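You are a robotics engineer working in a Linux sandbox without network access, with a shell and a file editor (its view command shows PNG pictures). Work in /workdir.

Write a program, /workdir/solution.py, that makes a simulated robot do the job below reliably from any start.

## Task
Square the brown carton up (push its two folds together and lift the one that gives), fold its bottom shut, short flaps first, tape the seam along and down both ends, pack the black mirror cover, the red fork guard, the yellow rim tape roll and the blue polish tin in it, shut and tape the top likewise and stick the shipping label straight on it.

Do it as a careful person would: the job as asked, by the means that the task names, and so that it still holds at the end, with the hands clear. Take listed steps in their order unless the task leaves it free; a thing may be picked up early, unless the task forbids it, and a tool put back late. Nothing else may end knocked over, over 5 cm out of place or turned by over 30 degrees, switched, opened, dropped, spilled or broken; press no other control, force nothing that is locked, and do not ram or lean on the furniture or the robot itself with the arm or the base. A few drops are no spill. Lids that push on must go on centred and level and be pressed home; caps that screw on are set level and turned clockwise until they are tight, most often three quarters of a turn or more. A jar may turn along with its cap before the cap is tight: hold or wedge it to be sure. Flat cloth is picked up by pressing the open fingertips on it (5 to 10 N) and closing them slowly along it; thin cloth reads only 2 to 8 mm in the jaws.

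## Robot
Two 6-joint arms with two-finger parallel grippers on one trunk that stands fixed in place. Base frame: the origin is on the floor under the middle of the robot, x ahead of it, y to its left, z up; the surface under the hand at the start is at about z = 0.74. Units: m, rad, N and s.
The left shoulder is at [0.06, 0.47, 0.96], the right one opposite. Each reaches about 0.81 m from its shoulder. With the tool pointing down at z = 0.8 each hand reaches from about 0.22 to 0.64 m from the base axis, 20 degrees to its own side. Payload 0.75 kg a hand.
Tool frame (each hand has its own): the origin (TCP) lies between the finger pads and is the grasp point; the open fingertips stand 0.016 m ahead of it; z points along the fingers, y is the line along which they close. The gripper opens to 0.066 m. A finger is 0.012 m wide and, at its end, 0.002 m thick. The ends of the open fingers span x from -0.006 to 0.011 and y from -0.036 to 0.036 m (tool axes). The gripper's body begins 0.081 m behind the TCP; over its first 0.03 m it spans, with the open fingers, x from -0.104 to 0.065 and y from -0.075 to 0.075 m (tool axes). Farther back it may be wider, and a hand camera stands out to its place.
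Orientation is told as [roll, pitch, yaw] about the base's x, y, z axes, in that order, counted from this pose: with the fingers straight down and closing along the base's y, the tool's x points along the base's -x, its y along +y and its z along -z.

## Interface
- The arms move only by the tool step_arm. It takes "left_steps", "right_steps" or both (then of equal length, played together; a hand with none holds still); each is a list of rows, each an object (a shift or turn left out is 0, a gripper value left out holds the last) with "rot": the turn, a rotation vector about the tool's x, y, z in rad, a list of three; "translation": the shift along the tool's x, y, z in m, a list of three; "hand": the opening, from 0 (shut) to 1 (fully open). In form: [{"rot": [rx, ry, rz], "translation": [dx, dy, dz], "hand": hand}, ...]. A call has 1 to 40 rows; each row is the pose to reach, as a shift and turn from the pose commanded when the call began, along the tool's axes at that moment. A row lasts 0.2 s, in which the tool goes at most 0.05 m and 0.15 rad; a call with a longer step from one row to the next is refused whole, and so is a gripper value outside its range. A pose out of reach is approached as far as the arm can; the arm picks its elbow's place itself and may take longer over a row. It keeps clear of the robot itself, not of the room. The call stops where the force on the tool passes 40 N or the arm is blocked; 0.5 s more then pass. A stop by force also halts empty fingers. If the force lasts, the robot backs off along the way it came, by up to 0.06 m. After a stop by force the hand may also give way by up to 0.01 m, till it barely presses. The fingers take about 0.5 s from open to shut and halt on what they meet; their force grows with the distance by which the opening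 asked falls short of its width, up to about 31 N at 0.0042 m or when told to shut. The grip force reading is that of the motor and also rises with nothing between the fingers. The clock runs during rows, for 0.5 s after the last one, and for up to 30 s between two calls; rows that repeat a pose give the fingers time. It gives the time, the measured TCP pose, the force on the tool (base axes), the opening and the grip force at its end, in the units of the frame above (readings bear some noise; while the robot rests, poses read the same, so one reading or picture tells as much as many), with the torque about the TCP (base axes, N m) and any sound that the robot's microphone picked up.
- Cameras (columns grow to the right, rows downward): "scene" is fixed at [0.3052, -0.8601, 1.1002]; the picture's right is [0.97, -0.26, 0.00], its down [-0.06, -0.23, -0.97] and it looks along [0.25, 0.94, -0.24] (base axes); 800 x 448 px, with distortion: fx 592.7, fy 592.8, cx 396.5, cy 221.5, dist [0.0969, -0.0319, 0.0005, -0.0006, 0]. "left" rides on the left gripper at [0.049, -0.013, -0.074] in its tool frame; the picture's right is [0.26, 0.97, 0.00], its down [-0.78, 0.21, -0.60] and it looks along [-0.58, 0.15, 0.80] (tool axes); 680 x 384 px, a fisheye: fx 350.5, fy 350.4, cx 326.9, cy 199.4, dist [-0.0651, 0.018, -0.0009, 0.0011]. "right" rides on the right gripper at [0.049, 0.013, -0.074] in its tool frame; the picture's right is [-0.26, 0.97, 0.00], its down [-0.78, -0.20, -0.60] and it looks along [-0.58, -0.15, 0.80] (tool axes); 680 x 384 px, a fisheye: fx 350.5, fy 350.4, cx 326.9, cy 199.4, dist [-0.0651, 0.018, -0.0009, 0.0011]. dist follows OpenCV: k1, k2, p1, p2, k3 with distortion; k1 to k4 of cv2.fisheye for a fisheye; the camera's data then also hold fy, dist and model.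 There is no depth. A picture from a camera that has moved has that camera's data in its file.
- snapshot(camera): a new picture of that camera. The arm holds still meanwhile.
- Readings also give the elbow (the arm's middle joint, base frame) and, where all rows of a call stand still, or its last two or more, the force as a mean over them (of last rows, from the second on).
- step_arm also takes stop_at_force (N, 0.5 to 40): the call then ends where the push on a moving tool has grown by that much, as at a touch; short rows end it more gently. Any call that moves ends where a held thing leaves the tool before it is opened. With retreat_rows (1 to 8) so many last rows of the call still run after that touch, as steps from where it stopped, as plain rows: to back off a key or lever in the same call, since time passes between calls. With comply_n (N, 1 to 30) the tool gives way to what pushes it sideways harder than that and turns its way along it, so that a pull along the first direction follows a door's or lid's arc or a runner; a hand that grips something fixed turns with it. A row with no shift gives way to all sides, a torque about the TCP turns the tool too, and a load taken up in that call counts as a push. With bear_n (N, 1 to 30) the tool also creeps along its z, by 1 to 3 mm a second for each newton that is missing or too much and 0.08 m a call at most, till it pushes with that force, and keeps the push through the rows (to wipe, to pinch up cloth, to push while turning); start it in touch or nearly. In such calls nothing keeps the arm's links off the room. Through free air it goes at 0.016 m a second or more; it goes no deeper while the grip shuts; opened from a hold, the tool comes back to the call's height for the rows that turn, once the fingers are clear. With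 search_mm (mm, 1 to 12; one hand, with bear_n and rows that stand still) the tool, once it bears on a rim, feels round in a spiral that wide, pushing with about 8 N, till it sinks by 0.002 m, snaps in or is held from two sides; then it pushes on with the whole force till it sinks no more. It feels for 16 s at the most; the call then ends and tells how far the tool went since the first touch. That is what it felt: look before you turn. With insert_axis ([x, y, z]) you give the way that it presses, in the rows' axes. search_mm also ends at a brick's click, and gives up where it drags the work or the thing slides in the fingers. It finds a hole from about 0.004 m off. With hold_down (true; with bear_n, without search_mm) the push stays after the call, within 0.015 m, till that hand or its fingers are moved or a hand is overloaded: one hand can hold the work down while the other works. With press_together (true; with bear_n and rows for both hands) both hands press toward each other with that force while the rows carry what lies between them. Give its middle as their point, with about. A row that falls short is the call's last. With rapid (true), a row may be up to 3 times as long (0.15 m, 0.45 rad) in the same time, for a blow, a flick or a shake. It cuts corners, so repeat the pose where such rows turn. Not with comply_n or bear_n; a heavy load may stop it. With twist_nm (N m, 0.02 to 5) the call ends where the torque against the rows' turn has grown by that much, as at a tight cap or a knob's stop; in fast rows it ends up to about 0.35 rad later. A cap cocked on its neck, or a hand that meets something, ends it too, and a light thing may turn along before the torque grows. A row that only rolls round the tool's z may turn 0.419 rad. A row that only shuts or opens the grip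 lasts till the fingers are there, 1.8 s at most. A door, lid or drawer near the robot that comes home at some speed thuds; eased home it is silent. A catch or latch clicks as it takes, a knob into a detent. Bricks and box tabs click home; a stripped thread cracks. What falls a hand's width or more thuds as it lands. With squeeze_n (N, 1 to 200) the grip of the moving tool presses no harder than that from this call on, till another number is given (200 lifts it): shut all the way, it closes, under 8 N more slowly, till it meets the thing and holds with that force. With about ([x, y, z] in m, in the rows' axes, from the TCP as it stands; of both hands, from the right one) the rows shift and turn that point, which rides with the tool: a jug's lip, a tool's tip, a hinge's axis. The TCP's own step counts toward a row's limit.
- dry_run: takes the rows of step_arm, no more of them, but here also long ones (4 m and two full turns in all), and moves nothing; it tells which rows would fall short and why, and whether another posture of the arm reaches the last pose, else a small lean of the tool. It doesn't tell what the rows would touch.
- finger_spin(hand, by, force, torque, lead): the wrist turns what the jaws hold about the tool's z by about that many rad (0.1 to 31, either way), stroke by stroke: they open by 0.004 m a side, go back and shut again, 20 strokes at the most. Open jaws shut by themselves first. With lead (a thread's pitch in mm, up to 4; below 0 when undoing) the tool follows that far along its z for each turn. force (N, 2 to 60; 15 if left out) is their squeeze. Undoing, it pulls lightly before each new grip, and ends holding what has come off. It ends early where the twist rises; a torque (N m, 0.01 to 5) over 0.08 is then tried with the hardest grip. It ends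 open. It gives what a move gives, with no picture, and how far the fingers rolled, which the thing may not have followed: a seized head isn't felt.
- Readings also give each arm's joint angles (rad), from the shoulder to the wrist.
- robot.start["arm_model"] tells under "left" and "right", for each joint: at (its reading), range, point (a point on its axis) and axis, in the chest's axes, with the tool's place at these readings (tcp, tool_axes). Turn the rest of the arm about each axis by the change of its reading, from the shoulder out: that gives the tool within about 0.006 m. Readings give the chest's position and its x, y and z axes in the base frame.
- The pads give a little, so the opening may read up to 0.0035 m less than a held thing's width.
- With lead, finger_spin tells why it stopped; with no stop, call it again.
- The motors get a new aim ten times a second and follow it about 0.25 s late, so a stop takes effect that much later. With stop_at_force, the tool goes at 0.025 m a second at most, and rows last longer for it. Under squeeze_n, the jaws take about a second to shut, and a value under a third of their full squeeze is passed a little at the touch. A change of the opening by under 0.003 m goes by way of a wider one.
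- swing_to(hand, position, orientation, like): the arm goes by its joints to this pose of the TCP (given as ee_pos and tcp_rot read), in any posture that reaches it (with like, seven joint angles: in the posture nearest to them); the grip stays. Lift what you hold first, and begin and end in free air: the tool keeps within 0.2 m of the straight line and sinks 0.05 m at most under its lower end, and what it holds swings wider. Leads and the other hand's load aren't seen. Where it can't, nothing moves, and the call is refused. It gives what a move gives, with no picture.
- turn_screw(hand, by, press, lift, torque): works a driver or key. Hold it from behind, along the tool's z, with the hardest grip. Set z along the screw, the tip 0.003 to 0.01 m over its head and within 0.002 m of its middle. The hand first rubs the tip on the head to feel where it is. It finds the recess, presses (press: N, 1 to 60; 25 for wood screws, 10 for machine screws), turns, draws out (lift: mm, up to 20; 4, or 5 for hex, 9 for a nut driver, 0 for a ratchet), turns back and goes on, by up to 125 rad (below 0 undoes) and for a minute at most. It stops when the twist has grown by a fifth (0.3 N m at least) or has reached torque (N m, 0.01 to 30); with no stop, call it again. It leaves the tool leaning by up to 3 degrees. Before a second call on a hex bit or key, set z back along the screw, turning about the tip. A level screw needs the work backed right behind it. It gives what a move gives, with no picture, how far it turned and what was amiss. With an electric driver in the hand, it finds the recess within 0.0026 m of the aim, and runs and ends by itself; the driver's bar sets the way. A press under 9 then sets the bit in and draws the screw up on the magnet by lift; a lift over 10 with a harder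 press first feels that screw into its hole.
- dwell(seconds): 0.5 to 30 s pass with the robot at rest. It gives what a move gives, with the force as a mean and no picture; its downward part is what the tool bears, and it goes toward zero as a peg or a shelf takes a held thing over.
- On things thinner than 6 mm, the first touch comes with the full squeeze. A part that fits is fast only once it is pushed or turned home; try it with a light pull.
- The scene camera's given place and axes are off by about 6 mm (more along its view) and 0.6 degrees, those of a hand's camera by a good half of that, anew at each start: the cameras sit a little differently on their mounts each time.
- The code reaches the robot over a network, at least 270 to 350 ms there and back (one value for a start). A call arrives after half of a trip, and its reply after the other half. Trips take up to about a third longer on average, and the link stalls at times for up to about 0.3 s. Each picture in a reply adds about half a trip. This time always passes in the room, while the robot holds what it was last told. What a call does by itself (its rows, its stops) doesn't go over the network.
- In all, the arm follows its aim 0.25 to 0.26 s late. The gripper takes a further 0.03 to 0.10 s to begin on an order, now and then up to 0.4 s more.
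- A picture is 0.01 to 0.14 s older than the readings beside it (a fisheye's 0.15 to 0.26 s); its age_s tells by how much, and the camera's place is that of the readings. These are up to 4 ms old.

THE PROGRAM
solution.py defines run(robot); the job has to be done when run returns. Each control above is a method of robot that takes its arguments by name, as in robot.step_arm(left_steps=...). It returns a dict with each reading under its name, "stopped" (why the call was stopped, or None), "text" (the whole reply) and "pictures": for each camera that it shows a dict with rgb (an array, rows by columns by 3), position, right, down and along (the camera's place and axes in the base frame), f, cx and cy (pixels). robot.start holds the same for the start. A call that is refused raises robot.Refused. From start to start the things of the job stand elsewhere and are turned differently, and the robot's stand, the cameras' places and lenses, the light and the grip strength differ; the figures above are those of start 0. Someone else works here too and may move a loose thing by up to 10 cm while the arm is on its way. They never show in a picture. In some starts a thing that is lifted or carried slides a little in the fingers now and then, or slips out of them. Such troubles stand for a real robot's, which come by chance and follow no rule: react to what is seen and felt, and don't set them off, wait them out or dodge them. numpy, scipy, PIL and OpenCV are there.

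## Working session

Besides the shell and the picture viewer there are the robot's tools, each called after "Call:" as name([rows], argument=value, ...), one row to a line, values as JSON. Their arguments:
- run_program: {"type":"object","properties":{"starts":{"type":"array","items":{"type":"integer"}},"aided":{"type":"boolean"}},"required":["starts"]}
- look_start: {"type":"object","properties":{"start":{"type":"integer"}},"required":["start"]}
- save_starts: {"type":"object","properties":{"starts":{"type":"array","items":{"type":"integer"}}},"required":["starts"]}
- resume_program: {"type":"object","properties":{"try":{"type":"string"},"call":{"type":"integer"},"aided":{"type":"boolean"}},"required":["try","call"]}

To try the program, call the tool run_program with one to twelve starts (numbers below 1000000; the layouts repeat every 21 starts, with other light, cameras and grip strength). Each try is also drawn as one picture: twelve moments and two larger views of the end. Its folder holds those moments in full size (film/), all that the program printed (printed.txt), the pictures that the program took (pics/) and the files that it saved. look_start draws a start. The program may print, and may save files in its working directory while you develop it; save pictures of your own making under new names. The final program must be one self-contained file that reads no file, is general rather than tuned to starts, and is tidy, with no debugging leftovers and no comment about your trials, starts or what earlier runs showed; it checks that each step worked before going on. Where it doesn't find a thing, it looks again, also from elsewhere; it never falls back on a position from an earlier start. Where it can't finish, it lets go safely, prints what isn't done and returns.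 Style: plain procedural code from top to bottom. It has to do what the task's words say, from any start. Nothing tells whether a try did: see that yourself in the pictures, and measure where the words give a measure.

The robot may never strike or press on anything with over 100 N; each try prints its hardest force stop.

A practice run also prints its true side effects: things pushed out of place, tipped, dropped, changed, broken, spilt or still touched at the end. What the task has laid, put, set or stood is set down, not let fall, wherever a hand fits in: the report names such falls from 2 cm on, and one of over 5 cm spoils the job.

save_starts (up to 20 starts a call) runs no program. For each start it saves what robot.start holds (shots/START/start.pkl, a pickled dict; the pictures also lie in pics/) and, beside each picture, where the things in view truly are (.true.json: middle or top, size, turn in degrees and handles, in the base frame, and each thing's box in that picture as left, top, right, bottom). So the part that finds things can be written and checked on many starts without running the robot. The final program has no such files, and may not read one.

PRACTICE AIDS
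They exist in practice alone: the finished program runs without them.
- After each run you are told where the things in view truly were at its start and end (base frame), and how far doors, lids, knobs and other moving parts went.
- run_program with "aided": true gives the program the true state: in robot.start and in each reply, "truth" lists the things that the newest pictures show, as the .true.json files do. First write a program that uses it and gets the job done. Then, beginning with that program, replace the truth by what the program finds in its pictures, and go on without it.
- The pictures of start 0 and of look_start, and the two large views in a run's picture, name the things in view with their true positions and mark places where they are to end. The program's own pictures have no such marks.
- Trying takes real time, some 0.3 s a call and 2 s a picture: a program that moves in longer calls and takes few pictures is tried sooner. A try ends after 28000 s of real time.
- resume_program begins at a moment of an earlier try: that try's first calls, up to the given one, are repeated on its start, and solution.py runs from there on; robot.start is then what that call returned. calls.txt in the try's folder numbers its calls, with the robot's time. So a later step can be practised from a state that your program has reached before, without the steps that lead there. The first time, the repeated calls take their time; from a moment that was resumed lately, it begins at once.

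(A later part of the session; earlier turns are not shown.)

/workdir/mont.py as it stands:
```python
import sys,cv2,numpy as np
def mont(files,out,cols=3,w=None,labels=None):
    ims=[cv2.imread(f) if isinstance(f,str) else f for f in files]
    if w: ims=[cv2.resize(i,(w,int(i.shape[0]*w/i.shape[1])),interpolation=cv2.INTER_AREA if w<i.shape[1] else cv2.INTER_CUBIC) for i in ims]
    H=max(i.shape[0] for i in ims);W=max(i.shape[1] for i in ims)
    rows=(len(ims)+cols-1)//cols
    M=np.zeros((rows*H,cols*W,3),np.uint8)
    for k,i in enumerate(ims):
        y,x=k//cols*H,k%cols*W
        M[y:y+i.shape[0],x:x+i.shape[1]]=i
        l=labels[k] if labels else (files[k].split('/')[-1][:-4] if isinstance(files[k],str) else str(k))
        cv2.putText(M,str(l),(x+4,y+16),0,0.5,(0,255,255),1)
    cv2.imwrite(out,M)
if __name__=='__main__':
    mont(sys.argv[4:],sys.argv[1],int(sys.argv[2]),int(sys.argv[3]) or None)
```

View /workdir/tmp/m1.png

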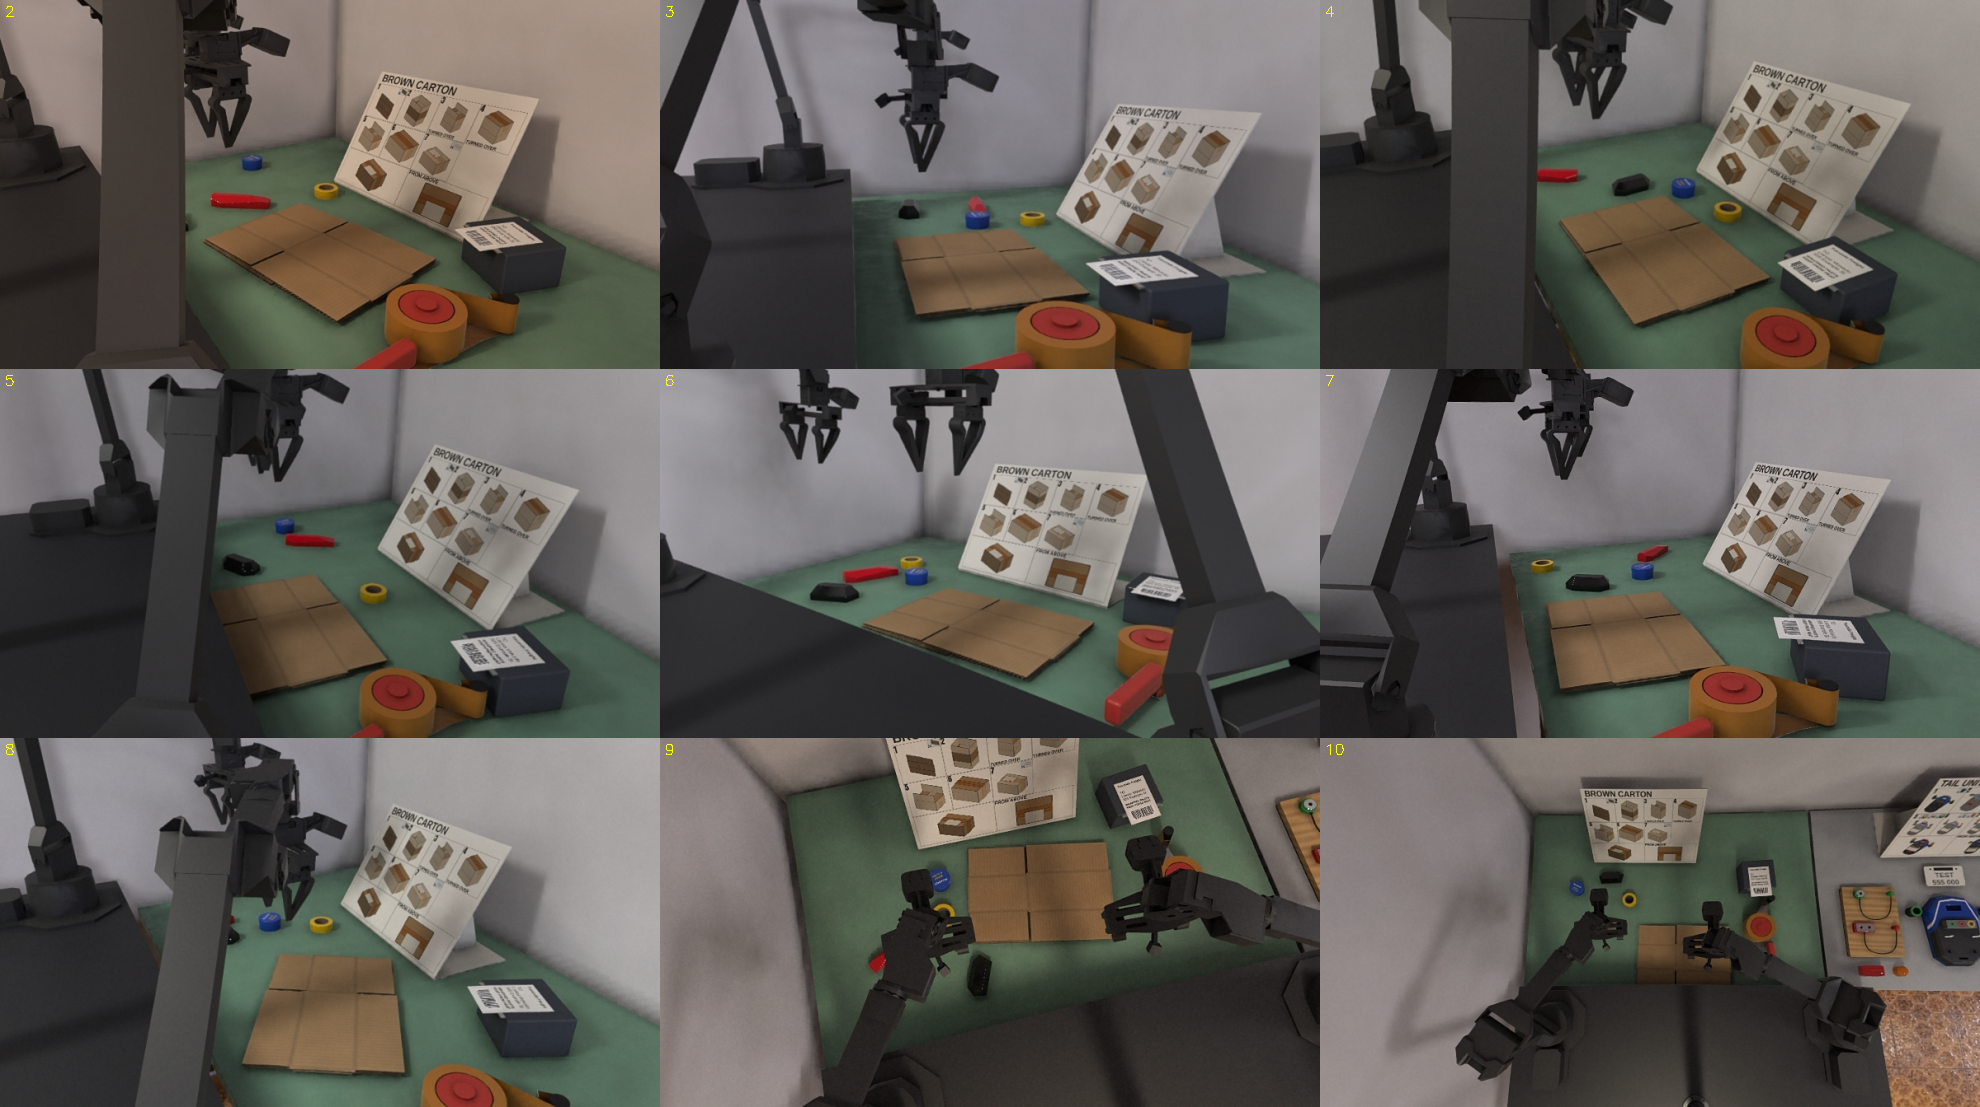

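View /workdir/tmp/m2.png

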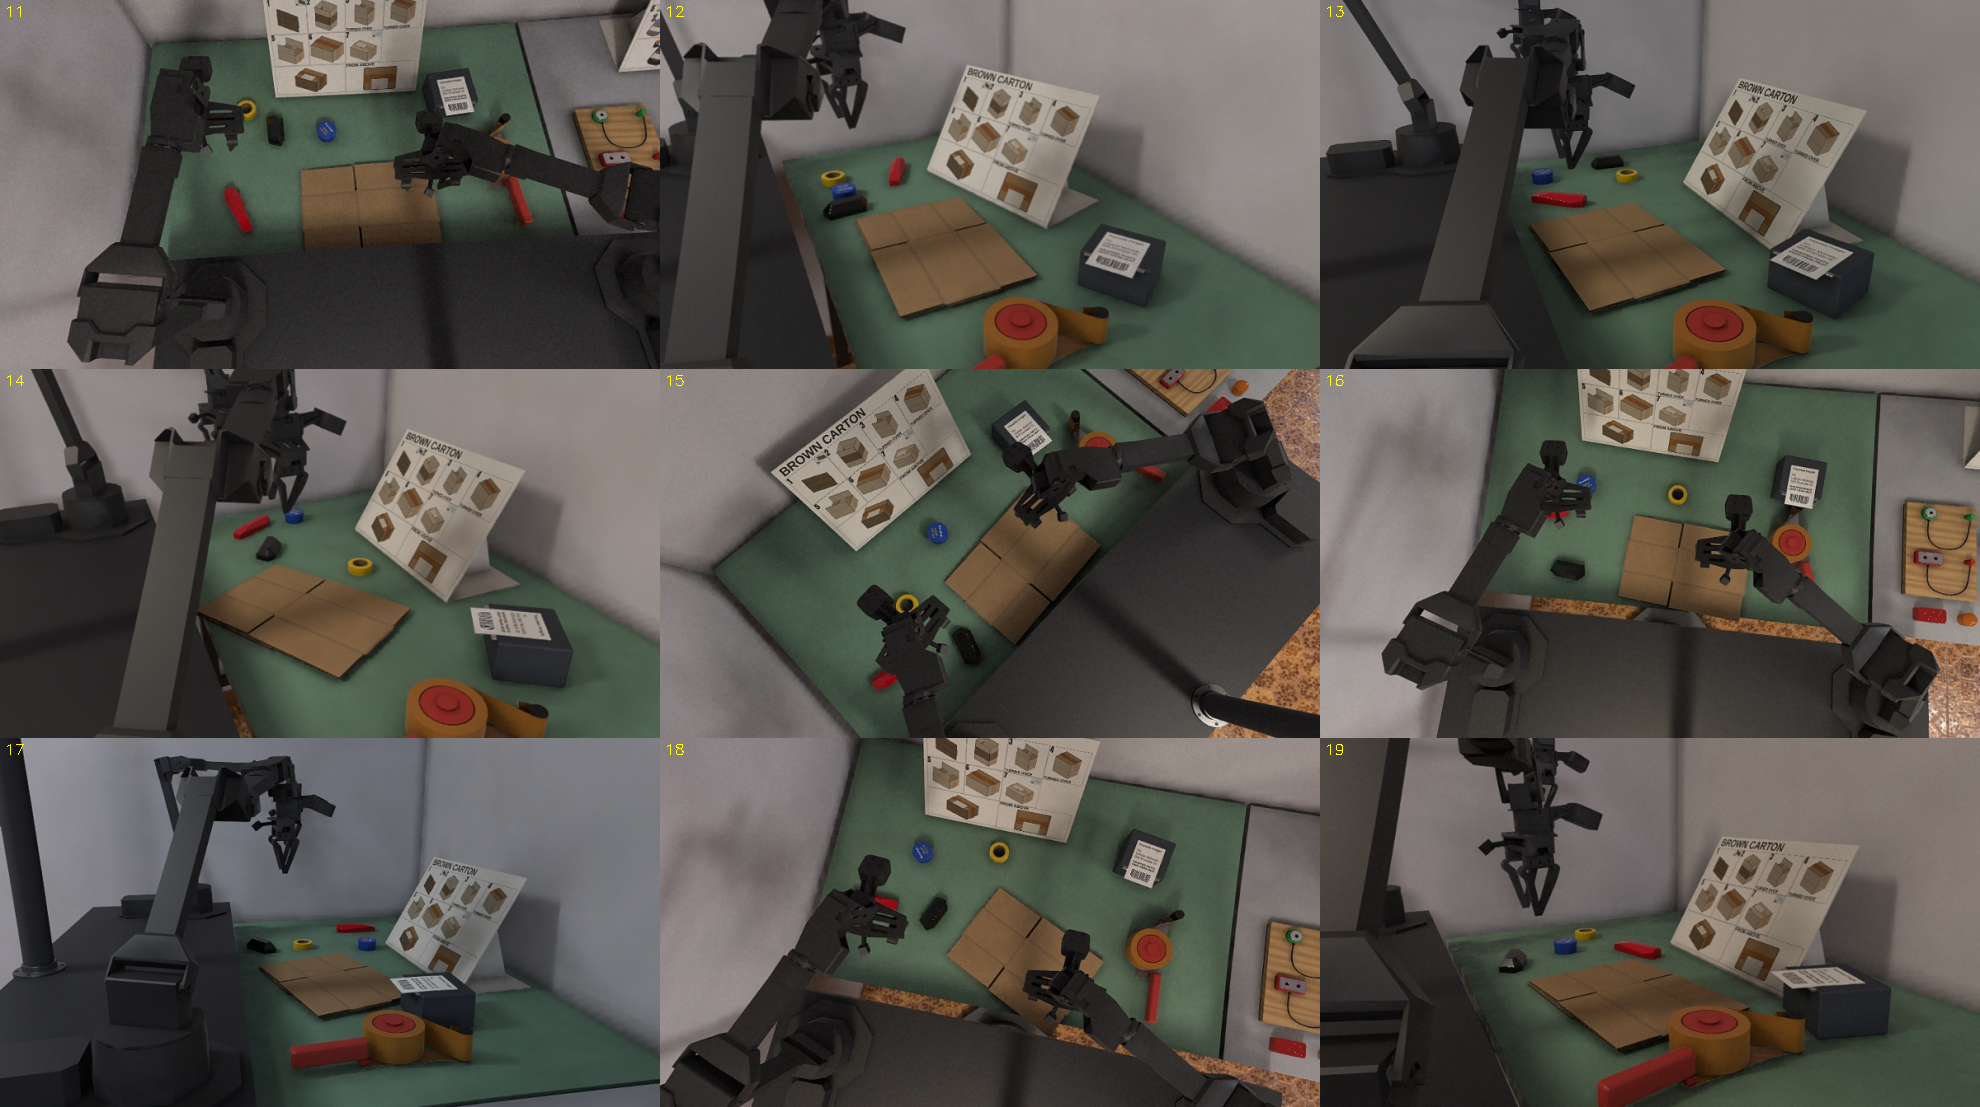

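```bash
cd /workdir; cat > lib0.py <<'E'
import numpy as np, cv2, time, pickle
from scipy.spatial.transform import Rotation as Rot
R0=np.diag([-1.,1.,-1.])
def rpy2R(r): return Rot.from_euler('xyz',r).as_matrix()@R0
def R2rpy(R): return Rot.from_matrix(R@R0).as_euler('xyz')
def ori(roll=0,pitch=0,yaw=0): return rpy2R(np.radians([roll,pitch,yaw]))
S={}
def init(robot):
    S['robot']=robot; S['last']=robot.start
    for h in ('left','right'):
        S[h]=(np.array(robot.start[h+'_ee_pos']),rpy2R(robot.start[h+'_tcp_rot']))
def pose(h):
    r=S['last']; return np.array(r[h+'_ee_pos']),rpy2R(r[h+'_tcp_rot'])
def move(h,p,R,hand=None,step=0.04,rstep=0.13,**kw):
    p0,Ra=S[h]; p=np.array(p,float)
    rv=Rot.from_matrix(Ra.T@R).as_rotvec(); d=Ra.T@(p-p0)
    n=int(max(1,np.ceil(np.linalg.norm(d)/step),np.ceil(np.linalg.norm(rv)/rstep)))
    rows=[{'rot':list(rv*k/n),'translation':list(d*k/n)} for k in range(1,n+1)]
    if hand is not None:
        for r in rows: r['hand']=hand
    r=S['robot'].step_arm(**{h+'_steps':rows},**kw); S['last']=r; S[h]=(p,R)
    q,Q=pose(h)
    print(h,'to',p.round(3),'err mm',((q-p)*1000).round(1),'deg',np.degrees(Rot.from_matrix(Q@R.T).as_rotvec()).round(1),r['stopped'],r[h+'_ft_force'],np.round(r[h+'_joint angles'],2))
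    return r
E
cat > exp.py <<'E'
def run(robot):
    init(robot)
    print([k for k in robot.start], dir(robot))
    t=time.time()
    r=move('right',[0.35,-0.25,0.98],ori())
    print(r['text'], list(r['pictures']), list(r), r.get('truth'))
    r=robot.snapshot(camera='right'); print(r['text'],list(r))
    move('right',[0.36,-0.30,0.88],ori()); robot.snapshot(camera='right')
    move('right',[0.42,-0.27,0.86],ori()); robot.snapshot(camera='right')
    move('right',[0.36,-0.29,0.87],ori(0,20,0)); robot.snapshot(camera='right')
    move('right',[0.50,-0.27,0.92],ori(0,0,0)); robot.snapshot(camera='right')
    move('right',[0.35,-0.35,1.0],ori(0,0,0))
    move('left',[0.55,0.15,0.98],ori(0,-20,-10)); robot.snapshot(camera='left')
    move('left',[0.62,0.2,0.98],ori(0,-20,-10)); robot.snapshot(camera='left')
    move('left',[0.62,0.1,0.93],ori(0,-20,-10)); robot.snapshot(camera='left')
    move('left',[0.35,0.45,1.0],ori(0,0,0)); robot.snapshot(camera='scene')
    print(time.time()-t)
E
cat lib0.py exp.py > solution.py
```

```text
(no output)
```

Call:
run_program(starts=[16], aided=true)

```text
start 16: the program ran to its end; ended at 24 s after 19 calls; force stops 0; side effects: none; picture: runs/003_start16/film.png
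truly, at the start (base frame, m): brown carton middle [0.353, 0.094, 0.742], turned -95.0 degrees; black mirror cover middle [0.299, 0.36, 0.755], turned -97.0 degrees; brown carton inside top [0.308, 0.098, 0.818], turned -95.0 degrees; red fork guard middle [0.464, 0.446, 0.753], turned -76.0 degrees; yellow rim tape roll middle [0.558, 0.063, 0.75], turned -164.0 degrees; blue polish tin middle [0.559, 0.338, 0.754], turned -55.0 degrees; shipping label middle [0.598, -0.277, 0.815], turned -96.0 degrees; brown carton back wall middle [0.339, -0.056, 0.751], turned to 178.0 degrees (shut 90.0, open 0.0); brown carton back top flap middle [0.427, -0.064, 0.751], turned to 0.0 degrees (shut 90.0, open 0.0); brown carton back bottom flap middle [0.25, -0.047, 0.751], turned to 0.0 degrees (shut 90.0, open 0.0); brown carton left wall middle [0.355, 0.124, 0.748], turned to 2.0 degrees (shut 90.0, open 0.0); brown carton front top flap middle [0.441, 0.086, 0.742], turned to 0.0 degrees (shut 90.0, open 0.0); brown carton front bottom flap middle [0.264, 0.102, 0.742], turned to 0.0 degrees (shut 90.0, open 0.0); brown carton left top flap middle [0.44, 0.116, 0.748], turned to 0.0 degrees (shut 90.0, open 0.0); brown carton left bottom flap middle [0.271, 0.132, 0.748], turned to 0.0 degrees (shut 90.0, open 0.0); red tape gun middle [0.409, -0.289, 0.769], turned 18.0 degrees
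truly, at the end (base frame, m): black mirror cover middle [0.299, 0.36, 0.755], turned -97.0 degrees; brown carton inside top [0.308, 0.098, 0.818], turned -95.0 degrees; red fork guard middle [0.464, 0.446, 0.753], turned -76.0 degrees; yellow rim tape roll middle [0.558, 0.063, 0.75], turned -164.0 degrees; blue polish tin middle [0.559, 0.338, 0.754], turned -55.0 degrees; shipping label middle [0.598, -0.277, 0.815], turned -96.0 degrees; red tape gun middle [0.409, -0.289, 0.769], turned 18.0 degrees; label feeder middle [0.624, -0.279, 0.777], turned -96.0 degrees; brown carton right wall middle [0.336, -0.086, 0.744], turned to 2.0 degrees (shut 90.0, open 0.0); brown carton right top flap middle [0.421, -0.093, 0.744], turned to -0.0 degrees (shut 90.0, open 0.0); brown carton back wall middle [0.339, -0.056, 0.751], turned to 178.0 degrees (shut 90.0, open 0.0); brown carton right bottom flap middle [0.251, -0.078, 0.744], turned to -0.0 degrees (shut 90.0, open 0.0); brown carton back top flap middle [0.427, -0.064, 0.751], turned to 0.0 degrees (shut 90.0, open 0.0); red tail lamp middle [0.441, -0.654, 0.76], turned -90.0 degrees; brown carton back bottom flap middle [0.25, -0.047, 0.751], turned to 0.0 degrees (shut 90.0, open 0.0); red tail lens middle [0.283, -0.665, 0.752], turned -90.0 degrees
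truly, parts that move: brown carton back wall turns from 90 (shut) to 0 (open) degrees: 178 at the start, 178 to 178 on the way, 178 at the end; brown carton back top flap turns from 90 (shut) to 0 (open) degrees: 0 at the start, 0 to 0 on the way, 0 at the end; brown carton back bottom flap turns from 90 (shut) to 0 (open) degrees: 0 at the start, 0 to 0 on the way, 0 at the end; brown carton left wall turns from 90 (shut) to 0 (open) degrees: 2 at the start, 2 to 2 on the way, 2 at the end; brown carton front top flap turns from 90 (shut) to 0 (open) degrees: 0 at the start, 0 to 0 on the way, 0 at the end; brown carton front bottom flap turns from 90 (shut) to 0 (open) degrees: 0 at the start, 0 to 0 on the way, 0 at the end; brown carton left top flap turns from 90 (shut) to 0 (open) degrees: 0 at the start, 0 to 0 on the way, 0 at the end; brown carton left bottom flap turns from 90 (shut) to 0 (open) degrees: 0 at the start, 0 to 0 on the way, 0 at the end
n back bottom flap', 'centre': [0.25, -0.047, 0.751], 'handles': [[0.218, -0.078, 0.751]], 'moves': 'turns', 'axis': [-0.09, -1.0, 0.0], 'pivot': [0.288, -0.051, 0.751], 'now': 0.0, 'shut_open': [90.0, 0.0]}, {'name': 'brown carton left top flap', 'centre': [0.44, 0.116, 0.748], 'handles': [[0.47, 0.113, 0.748]], 'moves': 'turns', 'axis': [0.09, 1.0, -0.03], 'pivot': [0.402, 0.119, 0.748], 'now': 0.0, 'shut_open': [90.0, 0.0]}, {'name': 'brown carton left wall', 'centre': [0.355, 0.124, 0.748], 'moves': 'turns', 'axis': [-1.0, 0.09, 0.0], 'pivot': [0.348, 0.049, 0.749], 'now': 2.0, 'shut_open': [90.0, 0.0]}, {'name': 'label feeder', 'centre': [0.624, -0.279, 0.777], 'size': [0.12, 0.118, 0.075], 'yaw': -96.0, 'tilt': 0, 'foot_top_z': [0.74, 0.815]}, {'name': 'brown carton left bottom flap', 'centre': [0.271, 0.132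, 0.748], 'handles': [[0.239, 0.11, 0.749]], 'moves': 'turns', 'axis': [-0.09, -1.0, 0.03], 'pivot': [0.309, 0.128, 0.748], 'now': 0.0, 'shut_open': [90.0, 0.0]}, {'name': 'brown carton front top flap', 'centre': [0.441, 0.086, 0.742], 'handles': [[0.471, 0.083, 0.742]], 'moves': 'turns', 'axis': [-0.09, -1.0, 0.0], 'pivot': [0.403, 0.089, 0.742], 'now': 0.0, 'shut_open': [90.0, 0.0]}]
taken ['stopped', 'text', 'taken', 'truth', 'pictures']
right to [ 0.36 -0.3   0.88] err mm [0.1 2.9 5. ] deg [ 1.  -0.4 -0.3] None [0.1, 0.4, 0.6] [0.52 0.12 0.   2.04 0.02 0.97 0.51]
right to [ 0.42 -0.27  0.86] err mm [-7.7  2.1  0.1] deg [ 0.7  0.3 -0.2] None [-5.2, -1.7, 0.3] [0.52 0.34 0.   1.82 0.02 0.99 0.51]
right to [ 0.36 -0.29  0.87] err mm [-0.6  2.6  1.9] deg [ 1.  -0.6 -0.2] None [-1.0, 0.0, -0.2] [0.46 0.34 0.   1.81 0.17 1.3  0.39]
right to [ 0.5  -0.27  0.92] err mm [-3.6  1.5 -0.1] deg [1.  0.6 0.3] None [-6.0, -2.3, -0.7] [0.42 0.48 0.   1.35 0.02 1.31 0.41]
right to [ 0.35 -0.35  1.  ] err mm [ 1.9  0.7 -2.1] deg [ 1.2  0.2 -0.1] None [4.1, 2.4, 0.5] [ 0.38 -0.12  0.    1.92  0.02  1.34  0.38]
left to [0.55 0.15 0.98] err mm [-0.7  3.2 -1.5] deg [ 0.6  0.8 -0. ] None [-6.9, 5.6, -2.2] [ 0.63  0.62  0.    0.95 -0.16  1.27  0.47]
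left to [0.62 0.2  0.98] err mm [-2.6  1.6 -1.1] deg [0.3 0.4 0.1] None [-10.1, 4.9, -2.5] [ 0.48  0.81  0.    0.62 -0.11  1.39  0.31]
left to [0.62 0.1  0.93] err mm [-3.1 57.1 28. ] deg [ 0.3  0.3 -0.6] None [-4.8, 2.8, -0.4] [ 0.55  1.02  0.    0.28 -0.12  1.52  0.35]
left to [0.35 0.45 1.  ] err mm [-0.1 54.9 26.8] deg [-0.7 -0.2 -0.2] None [3.2, 0.0, 0.3] [-0.13 -0.22  0.    1.92  0.01  1.44 -0.13]
38.78602123260498
```

```bash
cd /workdir; ls -R runs/003_start16 | head -80; cut -c1-900 runs/003_start16/printed.txt | head -40; cat runs/003_start16/calls.txt | cut -c1-200
```

```text
runs/003_start16:
calls.txt
film
film.png
pics
printed.txt
solution.py

runs/003_start16/film:
00_0s.png
01_0s.png
02_6s.png
03_6s.png
04_13s.png
05_13s.png
06_19s.png
07_19s.png
08_23s.png
09_23s.png
10_24s.png
11_24s.png

runs/003_start16/pics:
000_left.json
000_left.png
000_right.json
000_right.png
000_scene.json
000_scene.png
002_right.json
002_right.png
004_right.json
004_right.png
007_right.json
007_right.png
009_right.json
009_right.png
011_right.json
011_right.png
015_left.json
015_left.png
017_left.json
017_left.png
020_left.json
020_left.png
022_scene.json
022_scene.png
['stopped', 'text', 't', 'left_ee_pos', 'left_tcp_rot', 'left_ft_force', 'left_moment', 'left_width', 'left_grasp_force', 'left_joint angles', 'left_elbow', 'right_ee_pos', 'right_tcp_rot', 'right_ft_force', 'right_moment', 'right_width', 'right_grasp_force', 'right_joint angles', 'right_elbow', 'chest position', 'chest axes', 'truth', 'pictures', 'arm_model'] ['Refused', '__class__', '__delattr__', '__dict__', '__dir__', '__doc__', '__eq__', '__firstlineno__', '__format__', '__ge__', '__getattr__', '__getattribute__', '__getstate__', '__gt__', '__hash__', '__init__', '__init_subclass__', '__le__', '__lt__', '__module__',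 '__ne__', '__new__', '__reduce__', '__reduce_ex__', '__repr__', '__setattr__', '__sizeof__', '__static_attributes__', '__str__', '__subclasshook__', '__weakref__', '_answer', '_n', 'start']
right to [ 0.35 -0.25  0.98] err mm [-0.2  0.9 -2.7] deg [ 0.3  0.4 -0.4] None [3.9, 3.7, 0.8] [0.65 0.05 0.   1.78 0.01 1.31 0.65]
t: 2.0
left_ee_pos: [0.4187, 0.3328, 1.0058]
left_tcp_rot: [0.007, 0.019, 0.0]
left_ft_force: [-1.4, 0.6, -0.2]
left_moment: [-0.05, -0.03, 0.01]
left_width: 0.066
left_grasp_force: 0.0
left_joint angles: [0.365, 0.108, 0.0, 1.616, 0.002, 1.438, 0.363]
left_elbow: [0.1462, 0.4368, 1.252]
right_ee_pos: [0.3498, -0.2491, 0.9773]
right_tcp_rot: [0.005, 0.007, -0.007]
right_ft_force: [3.9, 3.7, 0.8]
right_moment: [-0.08, -0.01, -0.05]
right_width: 0.066
right_grasp_force: 0.0
right_joint angles: [0.646, 0.054, 0.0, 1.784, 0.009, 1.306, 0.651]
right_elbow: [0.12, -0.424, 1.256]
right joints allow a turn about the tool's z of: [2.269, -3.665]
chest position: [0.0, 0.0001, 0.96]
chest axes: [[1.0, 0.0, 0.0], [0.0, 1.0, 0.0], [0.0, 0.0, 1.0]] [] ['stopped', 'text', 't', 'left_ee_pos', 'left_tcp_rot', 'left_ft_force', 'left_moment', 'left_width', 'left_grasp_force', 'left_joint angles', 'left_elbow', 'right_ee_pos', 'right_tcp_rot', 'right_ft_force', 'right_moment', 'right_width', 'right_grasp_force', 'right_joint angles', 'right_elbow', "right joints allow a turn about the tool's z of", 'chest position', 'chest axes', 'truth', 'pictures'] [{'name': 'brown carton', 'centre': [0.353, 0.094, 0.742], 'size': [0.21, 0.101, 0.004], 'yaw': -95.0, 'tilt': 0, 'foot_top_z': [0.74, 0.743]}, {'name': 'black mirror cover', 'centre': [0.299, 0.36, 0.755], 'size': [0.102, 0.049, 0.03], 'yaw': -97.0, 'tilt': 0, 'foot_top_z': [0.74, 0.77]}, {'name': 'brown carton inside', 'top':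 [0.308, 0.098, 0.818], 'size': [0.198, 0.138], 'yaw': -95.0}, {'name': 'red fork guard', 'centre': [0.
taken ['stopped', 'text', 'taken', 'truth', 'pictures']
right to [ 0.36 -0.3   0.88] err mm [0.1 2.9 5. ] deg [ 1.  -0.4 -0.3] None [0.1, 0.4, 0.6] [0.52 0.12 0.   2.04 0.02 0.97 0.51]
right to [ 0.42 -0.27  0.86] err mm [-7.7  2.1  0.1] deg [ 0.7  0.3 -0.2] None [-5.2, -1.7, 0.3] [0.52 0.34 0.   1.82 0.02 0.99 0.51]
right to [ 0.36 -0.29  0.87] err mm [-0.6  2.6  1.9] deg [ 1.  -0.6 -0.2] None [-1.0, 0.0, -0.2] [0.46 0.34 0.   1.81 0.17 1.3  0.39]
right to [ 0.5  -0.27  0.92] err mm [-3.6  1.5 -0.1] deg [1.  0.6 0.3] None [-6.0, -2.3, -0.7] [0.42 0.48 0.   1.35 0.02 1.31 0.41]
right to [ 0.35 -0.35  1.  ] err mm [ 1.9  0.7 -2.1] deg [ 1.2  0.2 -0.1] None [4.1, 2.4, 0.5] [ 0.38 -0.12  0.    1.92  0.02  1.34  0.38]
left to [0.55 0.15 0.98] err mm [-0.7  3.2 -1.5] deg [ 0.6  0.8 -0. ] None [-6.9, 5.6, -2.2] [ 0.63  0.62  0.    0.95 -0.16  1.27  0.47]
left to [0.62 0.2  0.98] err mm [-2.6  1.6 -1.1] deg [0.3 0.4 0.1] None [-10.1, 4.9, -2.5] [ 0.48  0.81  0.    0.62 -0.11  1.39  0.31]
left to [0.62 0.1  0.93] err mm [-3.1 57.1 28. ] deg [ 0.3  0.3 -0.6] None [-4.8, 2.8, -0.4] [ 0.55  1.02  0.    0.28 -0.12  1.52  0.35]
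left to [0.35 0.45 1.  ] err mm [-0.1 54.9 26.8] deg [-0.7 -0.2 -0.2] None [3.2, 0.0, 0.3] [-0.13 -0.22  0.    1.92  0.01  1.44 -0.13]
38.78602123260498
1 2.0 s step_arm
2 2.3 s snapshot
3 4.0 s step_arm
4 4.4 s snapshot
5 5.8 s step_arm
6 6.2 s snapshot
7 7.9 s step_arm
8 8.3 s snapshot
9 10.3 s step_arm
10 10.7 s snapshot
11 12.8 s step_arm
12 14.8 s step_arm
13 15.2 s snapshot
14 16.9 s step_arm
15 17.2 s snapshot
16 18.7 s step_arm
17 19.1 s snapshot
18 22.9 s step_arm
19 23.3 s snapshot
```

View /workdir/runs/003_start16/film.png

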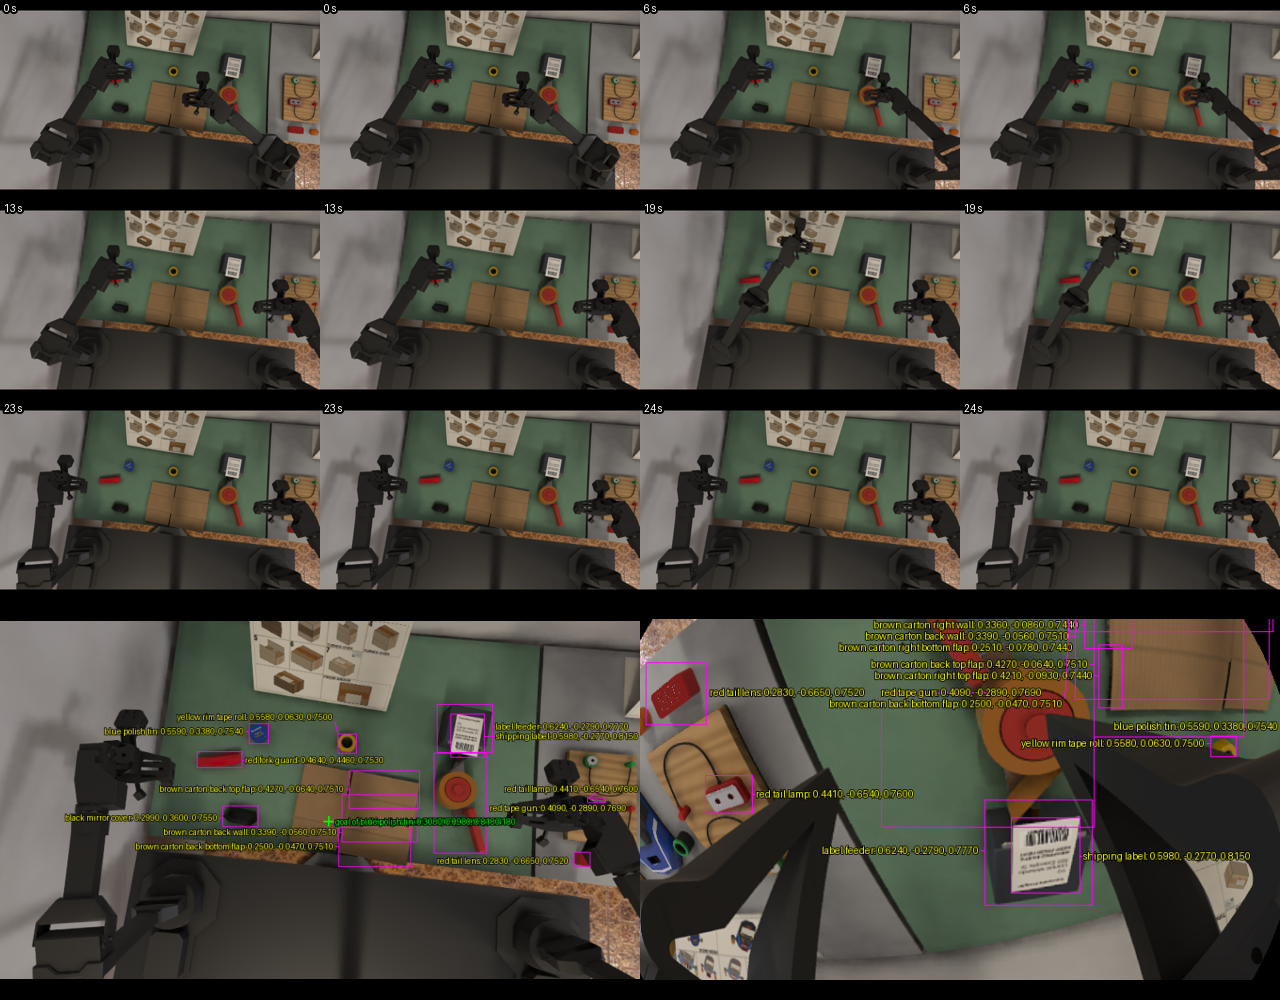

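```bash
cd /workdir; python3 -c "
from mont import *
d='runs/003_start16/pics/'
mont([cv2.rotate(cv2.imread(d+f+'.png'),cv2.ROTATE_180) for f in ['002_right','004_right','007_right','009_right','011_right','015_left']],'tmp/m1.png',2,900)
mont([cv2.rotate(cv2.imread(d+f+'.png'),cv2.ROTATE_180) for f in ['017_left','020_left']],'tmp/m2.png',1,1360)
"
```

```text
(no output)
```

View /workdir/tmp/m1.png

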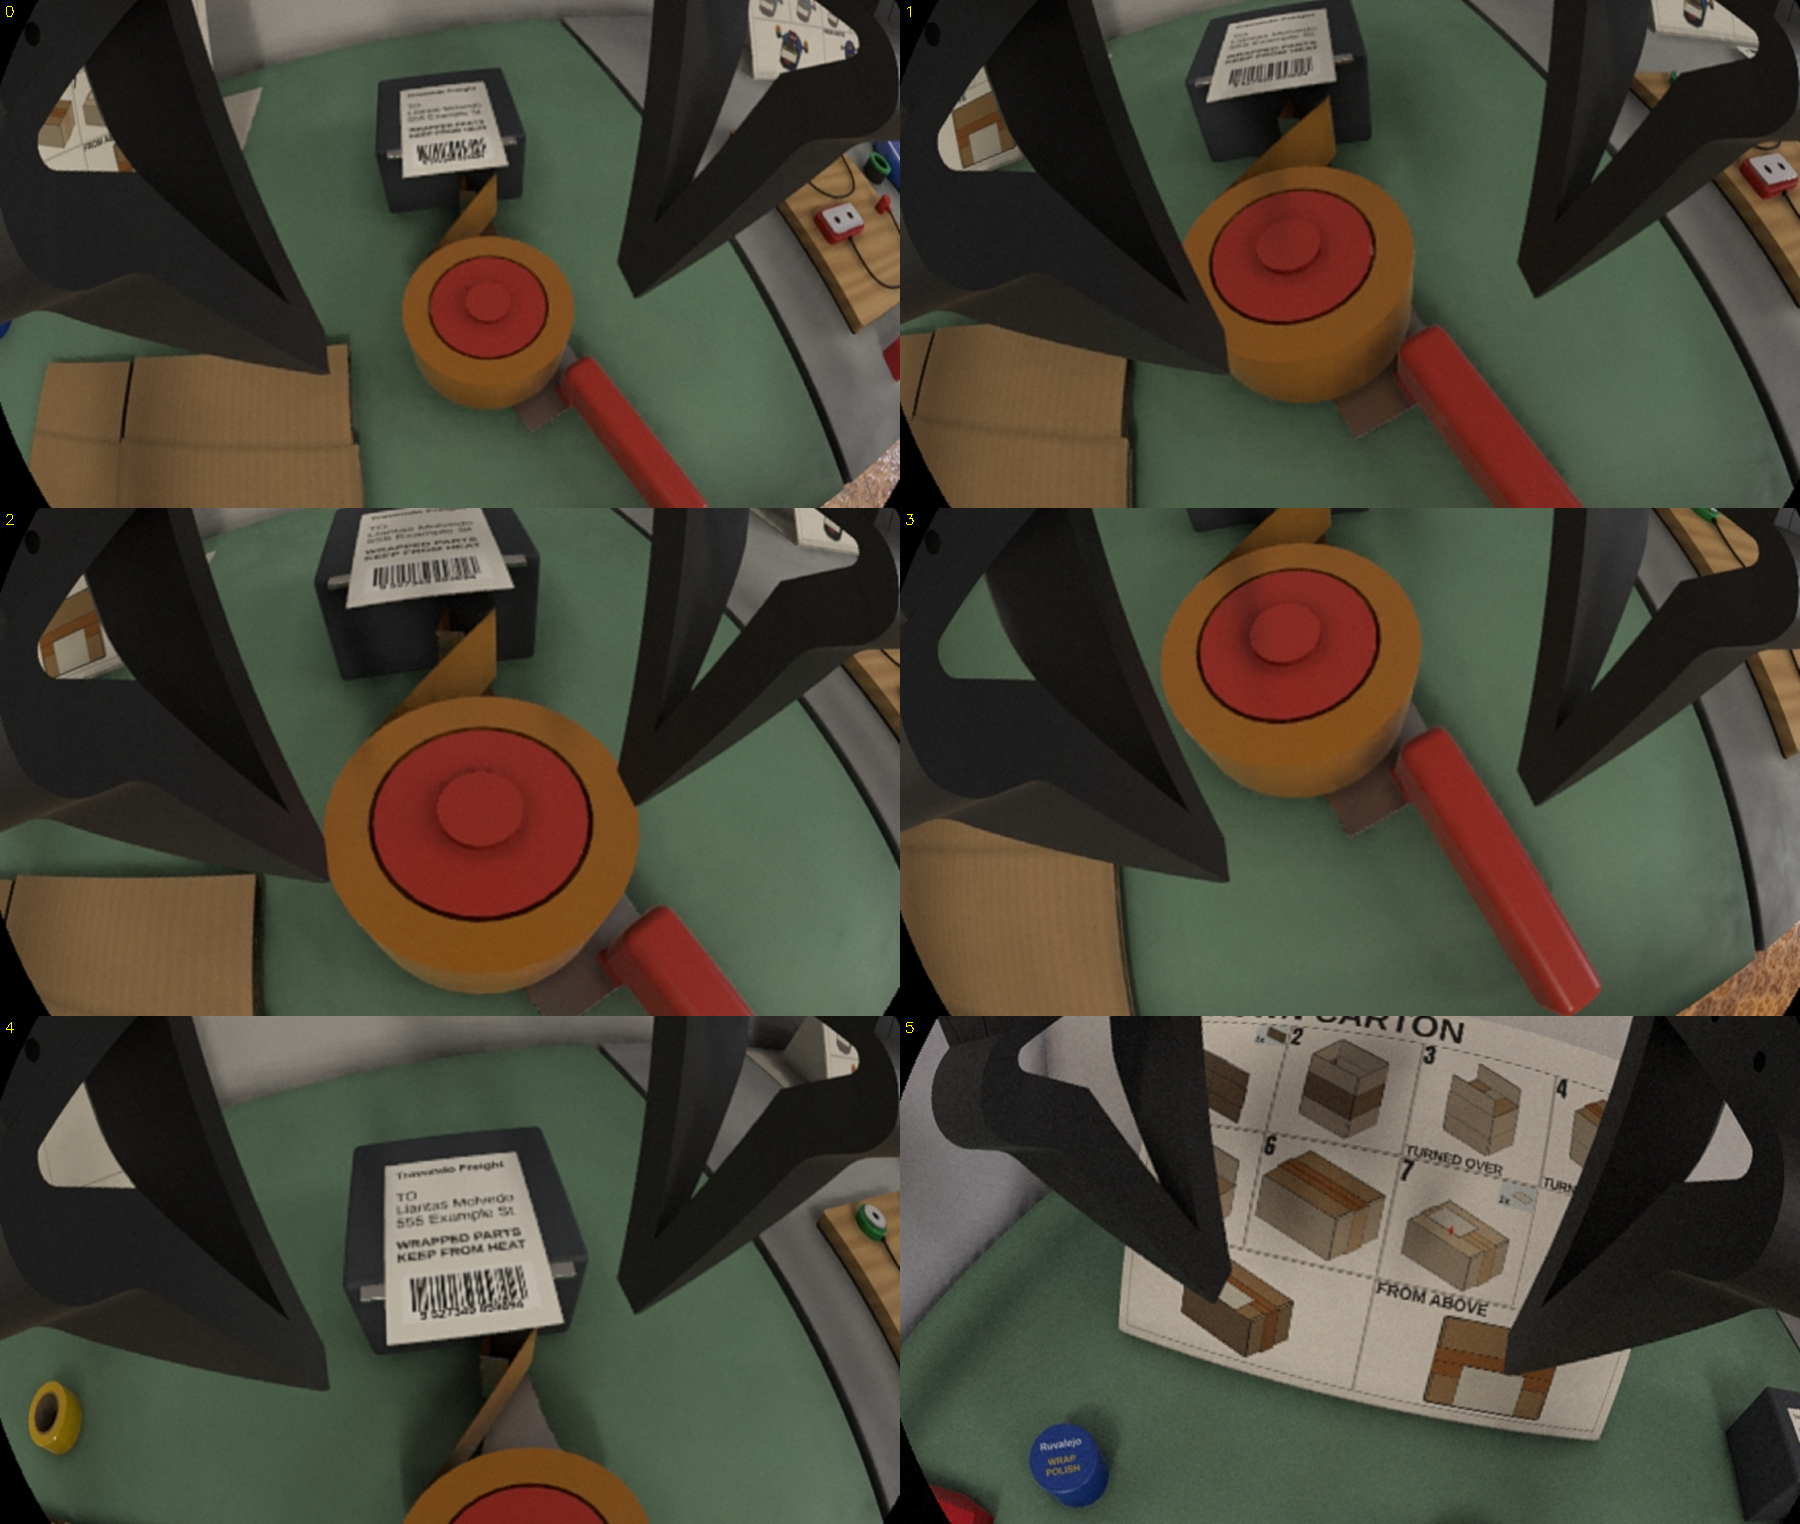

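View /workdir/tmp/m2.png

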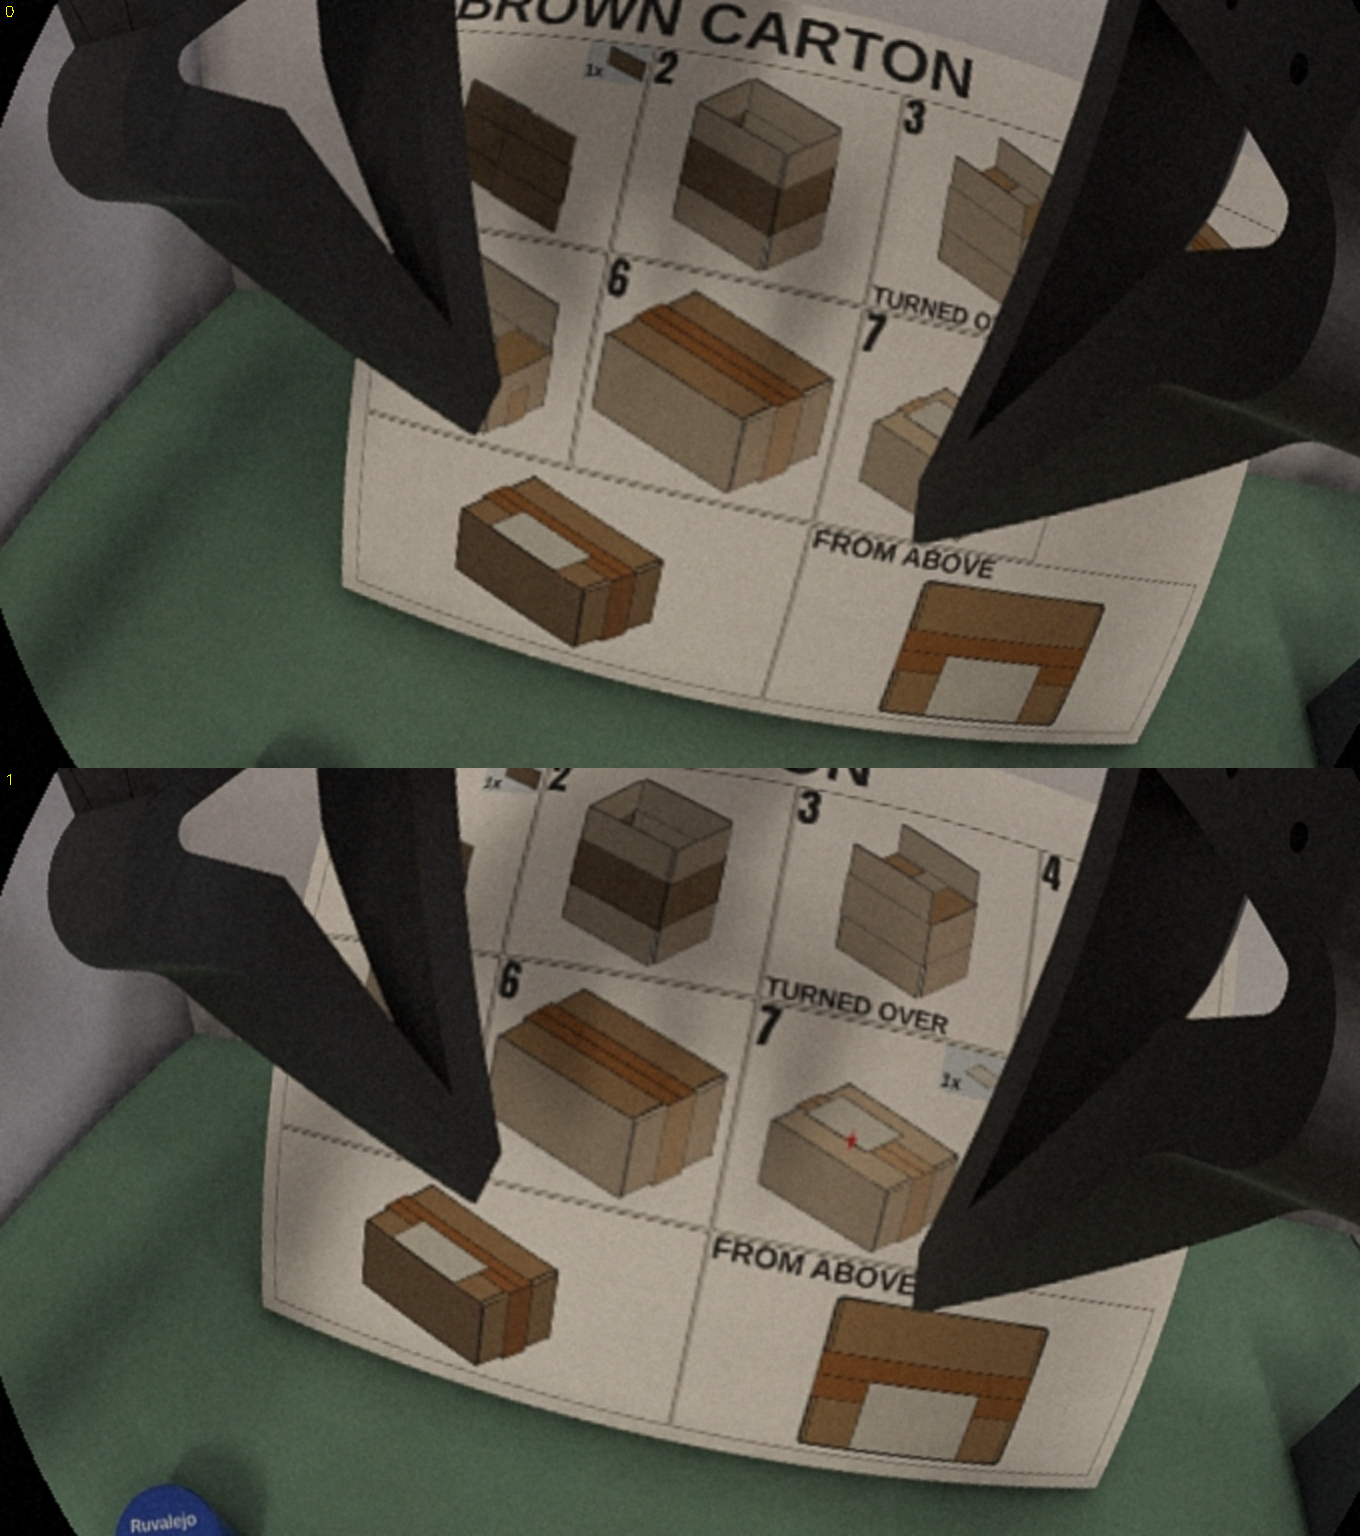

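```bash
cd /workdir; cat > kin.py <<'E'
import numpy as np,pickle
from scipy.spatial.transform import Rotation as Rot
for s in (0,1):
  d=pickle.load(open(f'shots/{s}/start.pkl','rb'))
  for h in ('left','right'):
    m=d['arm_model'][h]
    P=np.array(m['point']);A=np.array(m['axis']);T=np.array(m['tcp']);R=np.array(m['tool_axes']).T
    P=np.vstack([P,T])
    for j in range(7):
        if j==2: continue
        Q=Rot.from_rotvec(A[j]/np.linalg.norm(A[j])*-m['at'][j]).as_matrix()
        P[j+1:]=(P[j+1:]-P[j])@Q.T+P[j]; A[j+1:]=A[j+1:]@Q.T; R=Q@R
    print(h);print(np.hstack([P[:7],A]).round(4));print(P[7].round(4),R.round(3))
E
python3 kin.py | head -24
cat > exp.py <<'E'
def look(h,target,dist,R,name=None):
    """put the camera at dist from target"""
    s=1 if h=='left' else -1
    c=np.array([0.049,-0.013*s,-0.074]); a=np.array([-0.58,0.15*s,0.80])
    move(h,np.array(target)-R@(c+a*dist),R)
    return S['robot'].snapshot(camera=h)
def run(robot):
    init(robot)
    move('right',[0.35,-0.25,0.98],ori())
    n=[0.565,-0.315,0.77]
    look('right',n,0.16,ori(0,35,0))
    look('right',n,0.17,ori(0,0,60))
    look('right',n,0.17,ori(0,0,120))
    look('right',n,0.17,ori(0,-10,165))
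    look('right',n,0.17,ori(0,10,90))
    look('right',n,0.2,ori(0,0,0))
    look('right',n,0.17,ori(0,0,-60))
    look('right',n,0.17,ori(0,-15,-110))
    look('right',[0.42,-0.3,0.77],0.26,ori(0,35,-90))
    look('right',[0.37,-0.3,0.76],0.22,ori(0,-15,-90))
    look('right',[0.37,-0.3,0.76],0.22,ori(0,0,0))
    look('right',[0.37,-0.3,0.76],0.22,ori(0,-15,90))
    r=move('right',[0.9,-0.2,1.0],ori()); print(r['text'])
E
cat lib0.py exp.py > solution.py
```

```text
left
[[ 6.000e-02  4.700e-01 -4.810e-02  0.000e+00  0.000e+00 -1.000e+00]
 [ 6.000e-02  4.700e-01  0.000e+00 -0.000e+00  1.000e+00  0.000e+00]
 [ 6.000e-02  4.700e-01  0.000e+00  0.000e+00  0.000e+00  0.000e+00]
 [ 1.195e-01  4.700e-01  3.000e-01 -0.000e+00  1.000e+00 -0.000e+00]
 [ 1.195e-01  4.700e-01  5.000e-01 -1.000e-04  0.000e+00 -1.000e+00]
 [ 1.196e-01  4.700e-01  6.000e-01 -1.000e-04  1.000e+00 -0.000e+00]
 [ 1.196e-01  4.700e-01  7.047e-01  0.000e+00  0.000e+00 -1.000e+00]]
[0.1194 0.47   0.7997] [[ 1.     0.001 -0.001]
 [-0.001  1.    -0.   ]
 [ 0.001 -0.     1.   ]]
right
[[ 6.000e-02 -4.700e-01 -4.800e-02  0.000e+00  0.000e+00  1.000e+00]
 [ 6.000e-02 -4.700e-01  0.000e+00 -0.000e+00  1.000e+00  0.000e+00]
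 [ 6.000e-02 -4.700e-01  0.000e+00  0.000e+00  0.000e+00  0.000e+00]
 [ 1.196e-01 -4.700e-01  3.000e-01 -0.000e+00  1.000e+00  0.000e+00]
 [ 1.195e-01 -4.700e-01  5.000e-01 -0.000e+00 -0.000e+00  1.000e+00]
 [ 1.196e-01 -4.700e-01  6.000e-01  0.000e+00  1.000e+00  0.000e+00]
 [ 1.197e-01 -4.700e-01  7.047e-01  1.000e-04 -0.000e+00  1.000e+00]]
[ 0.1196 -0.47    0.7998] [[ 1.    -0.001 -0.001]
 [ 0.001  1.    -0.   ]
 [ 0.001 -0.     1.   ]]
left
[[ 6.000e-02  4.700e-01 -4.800e-02  0.000e+00  0.000e+00 -1.000e+00]
```

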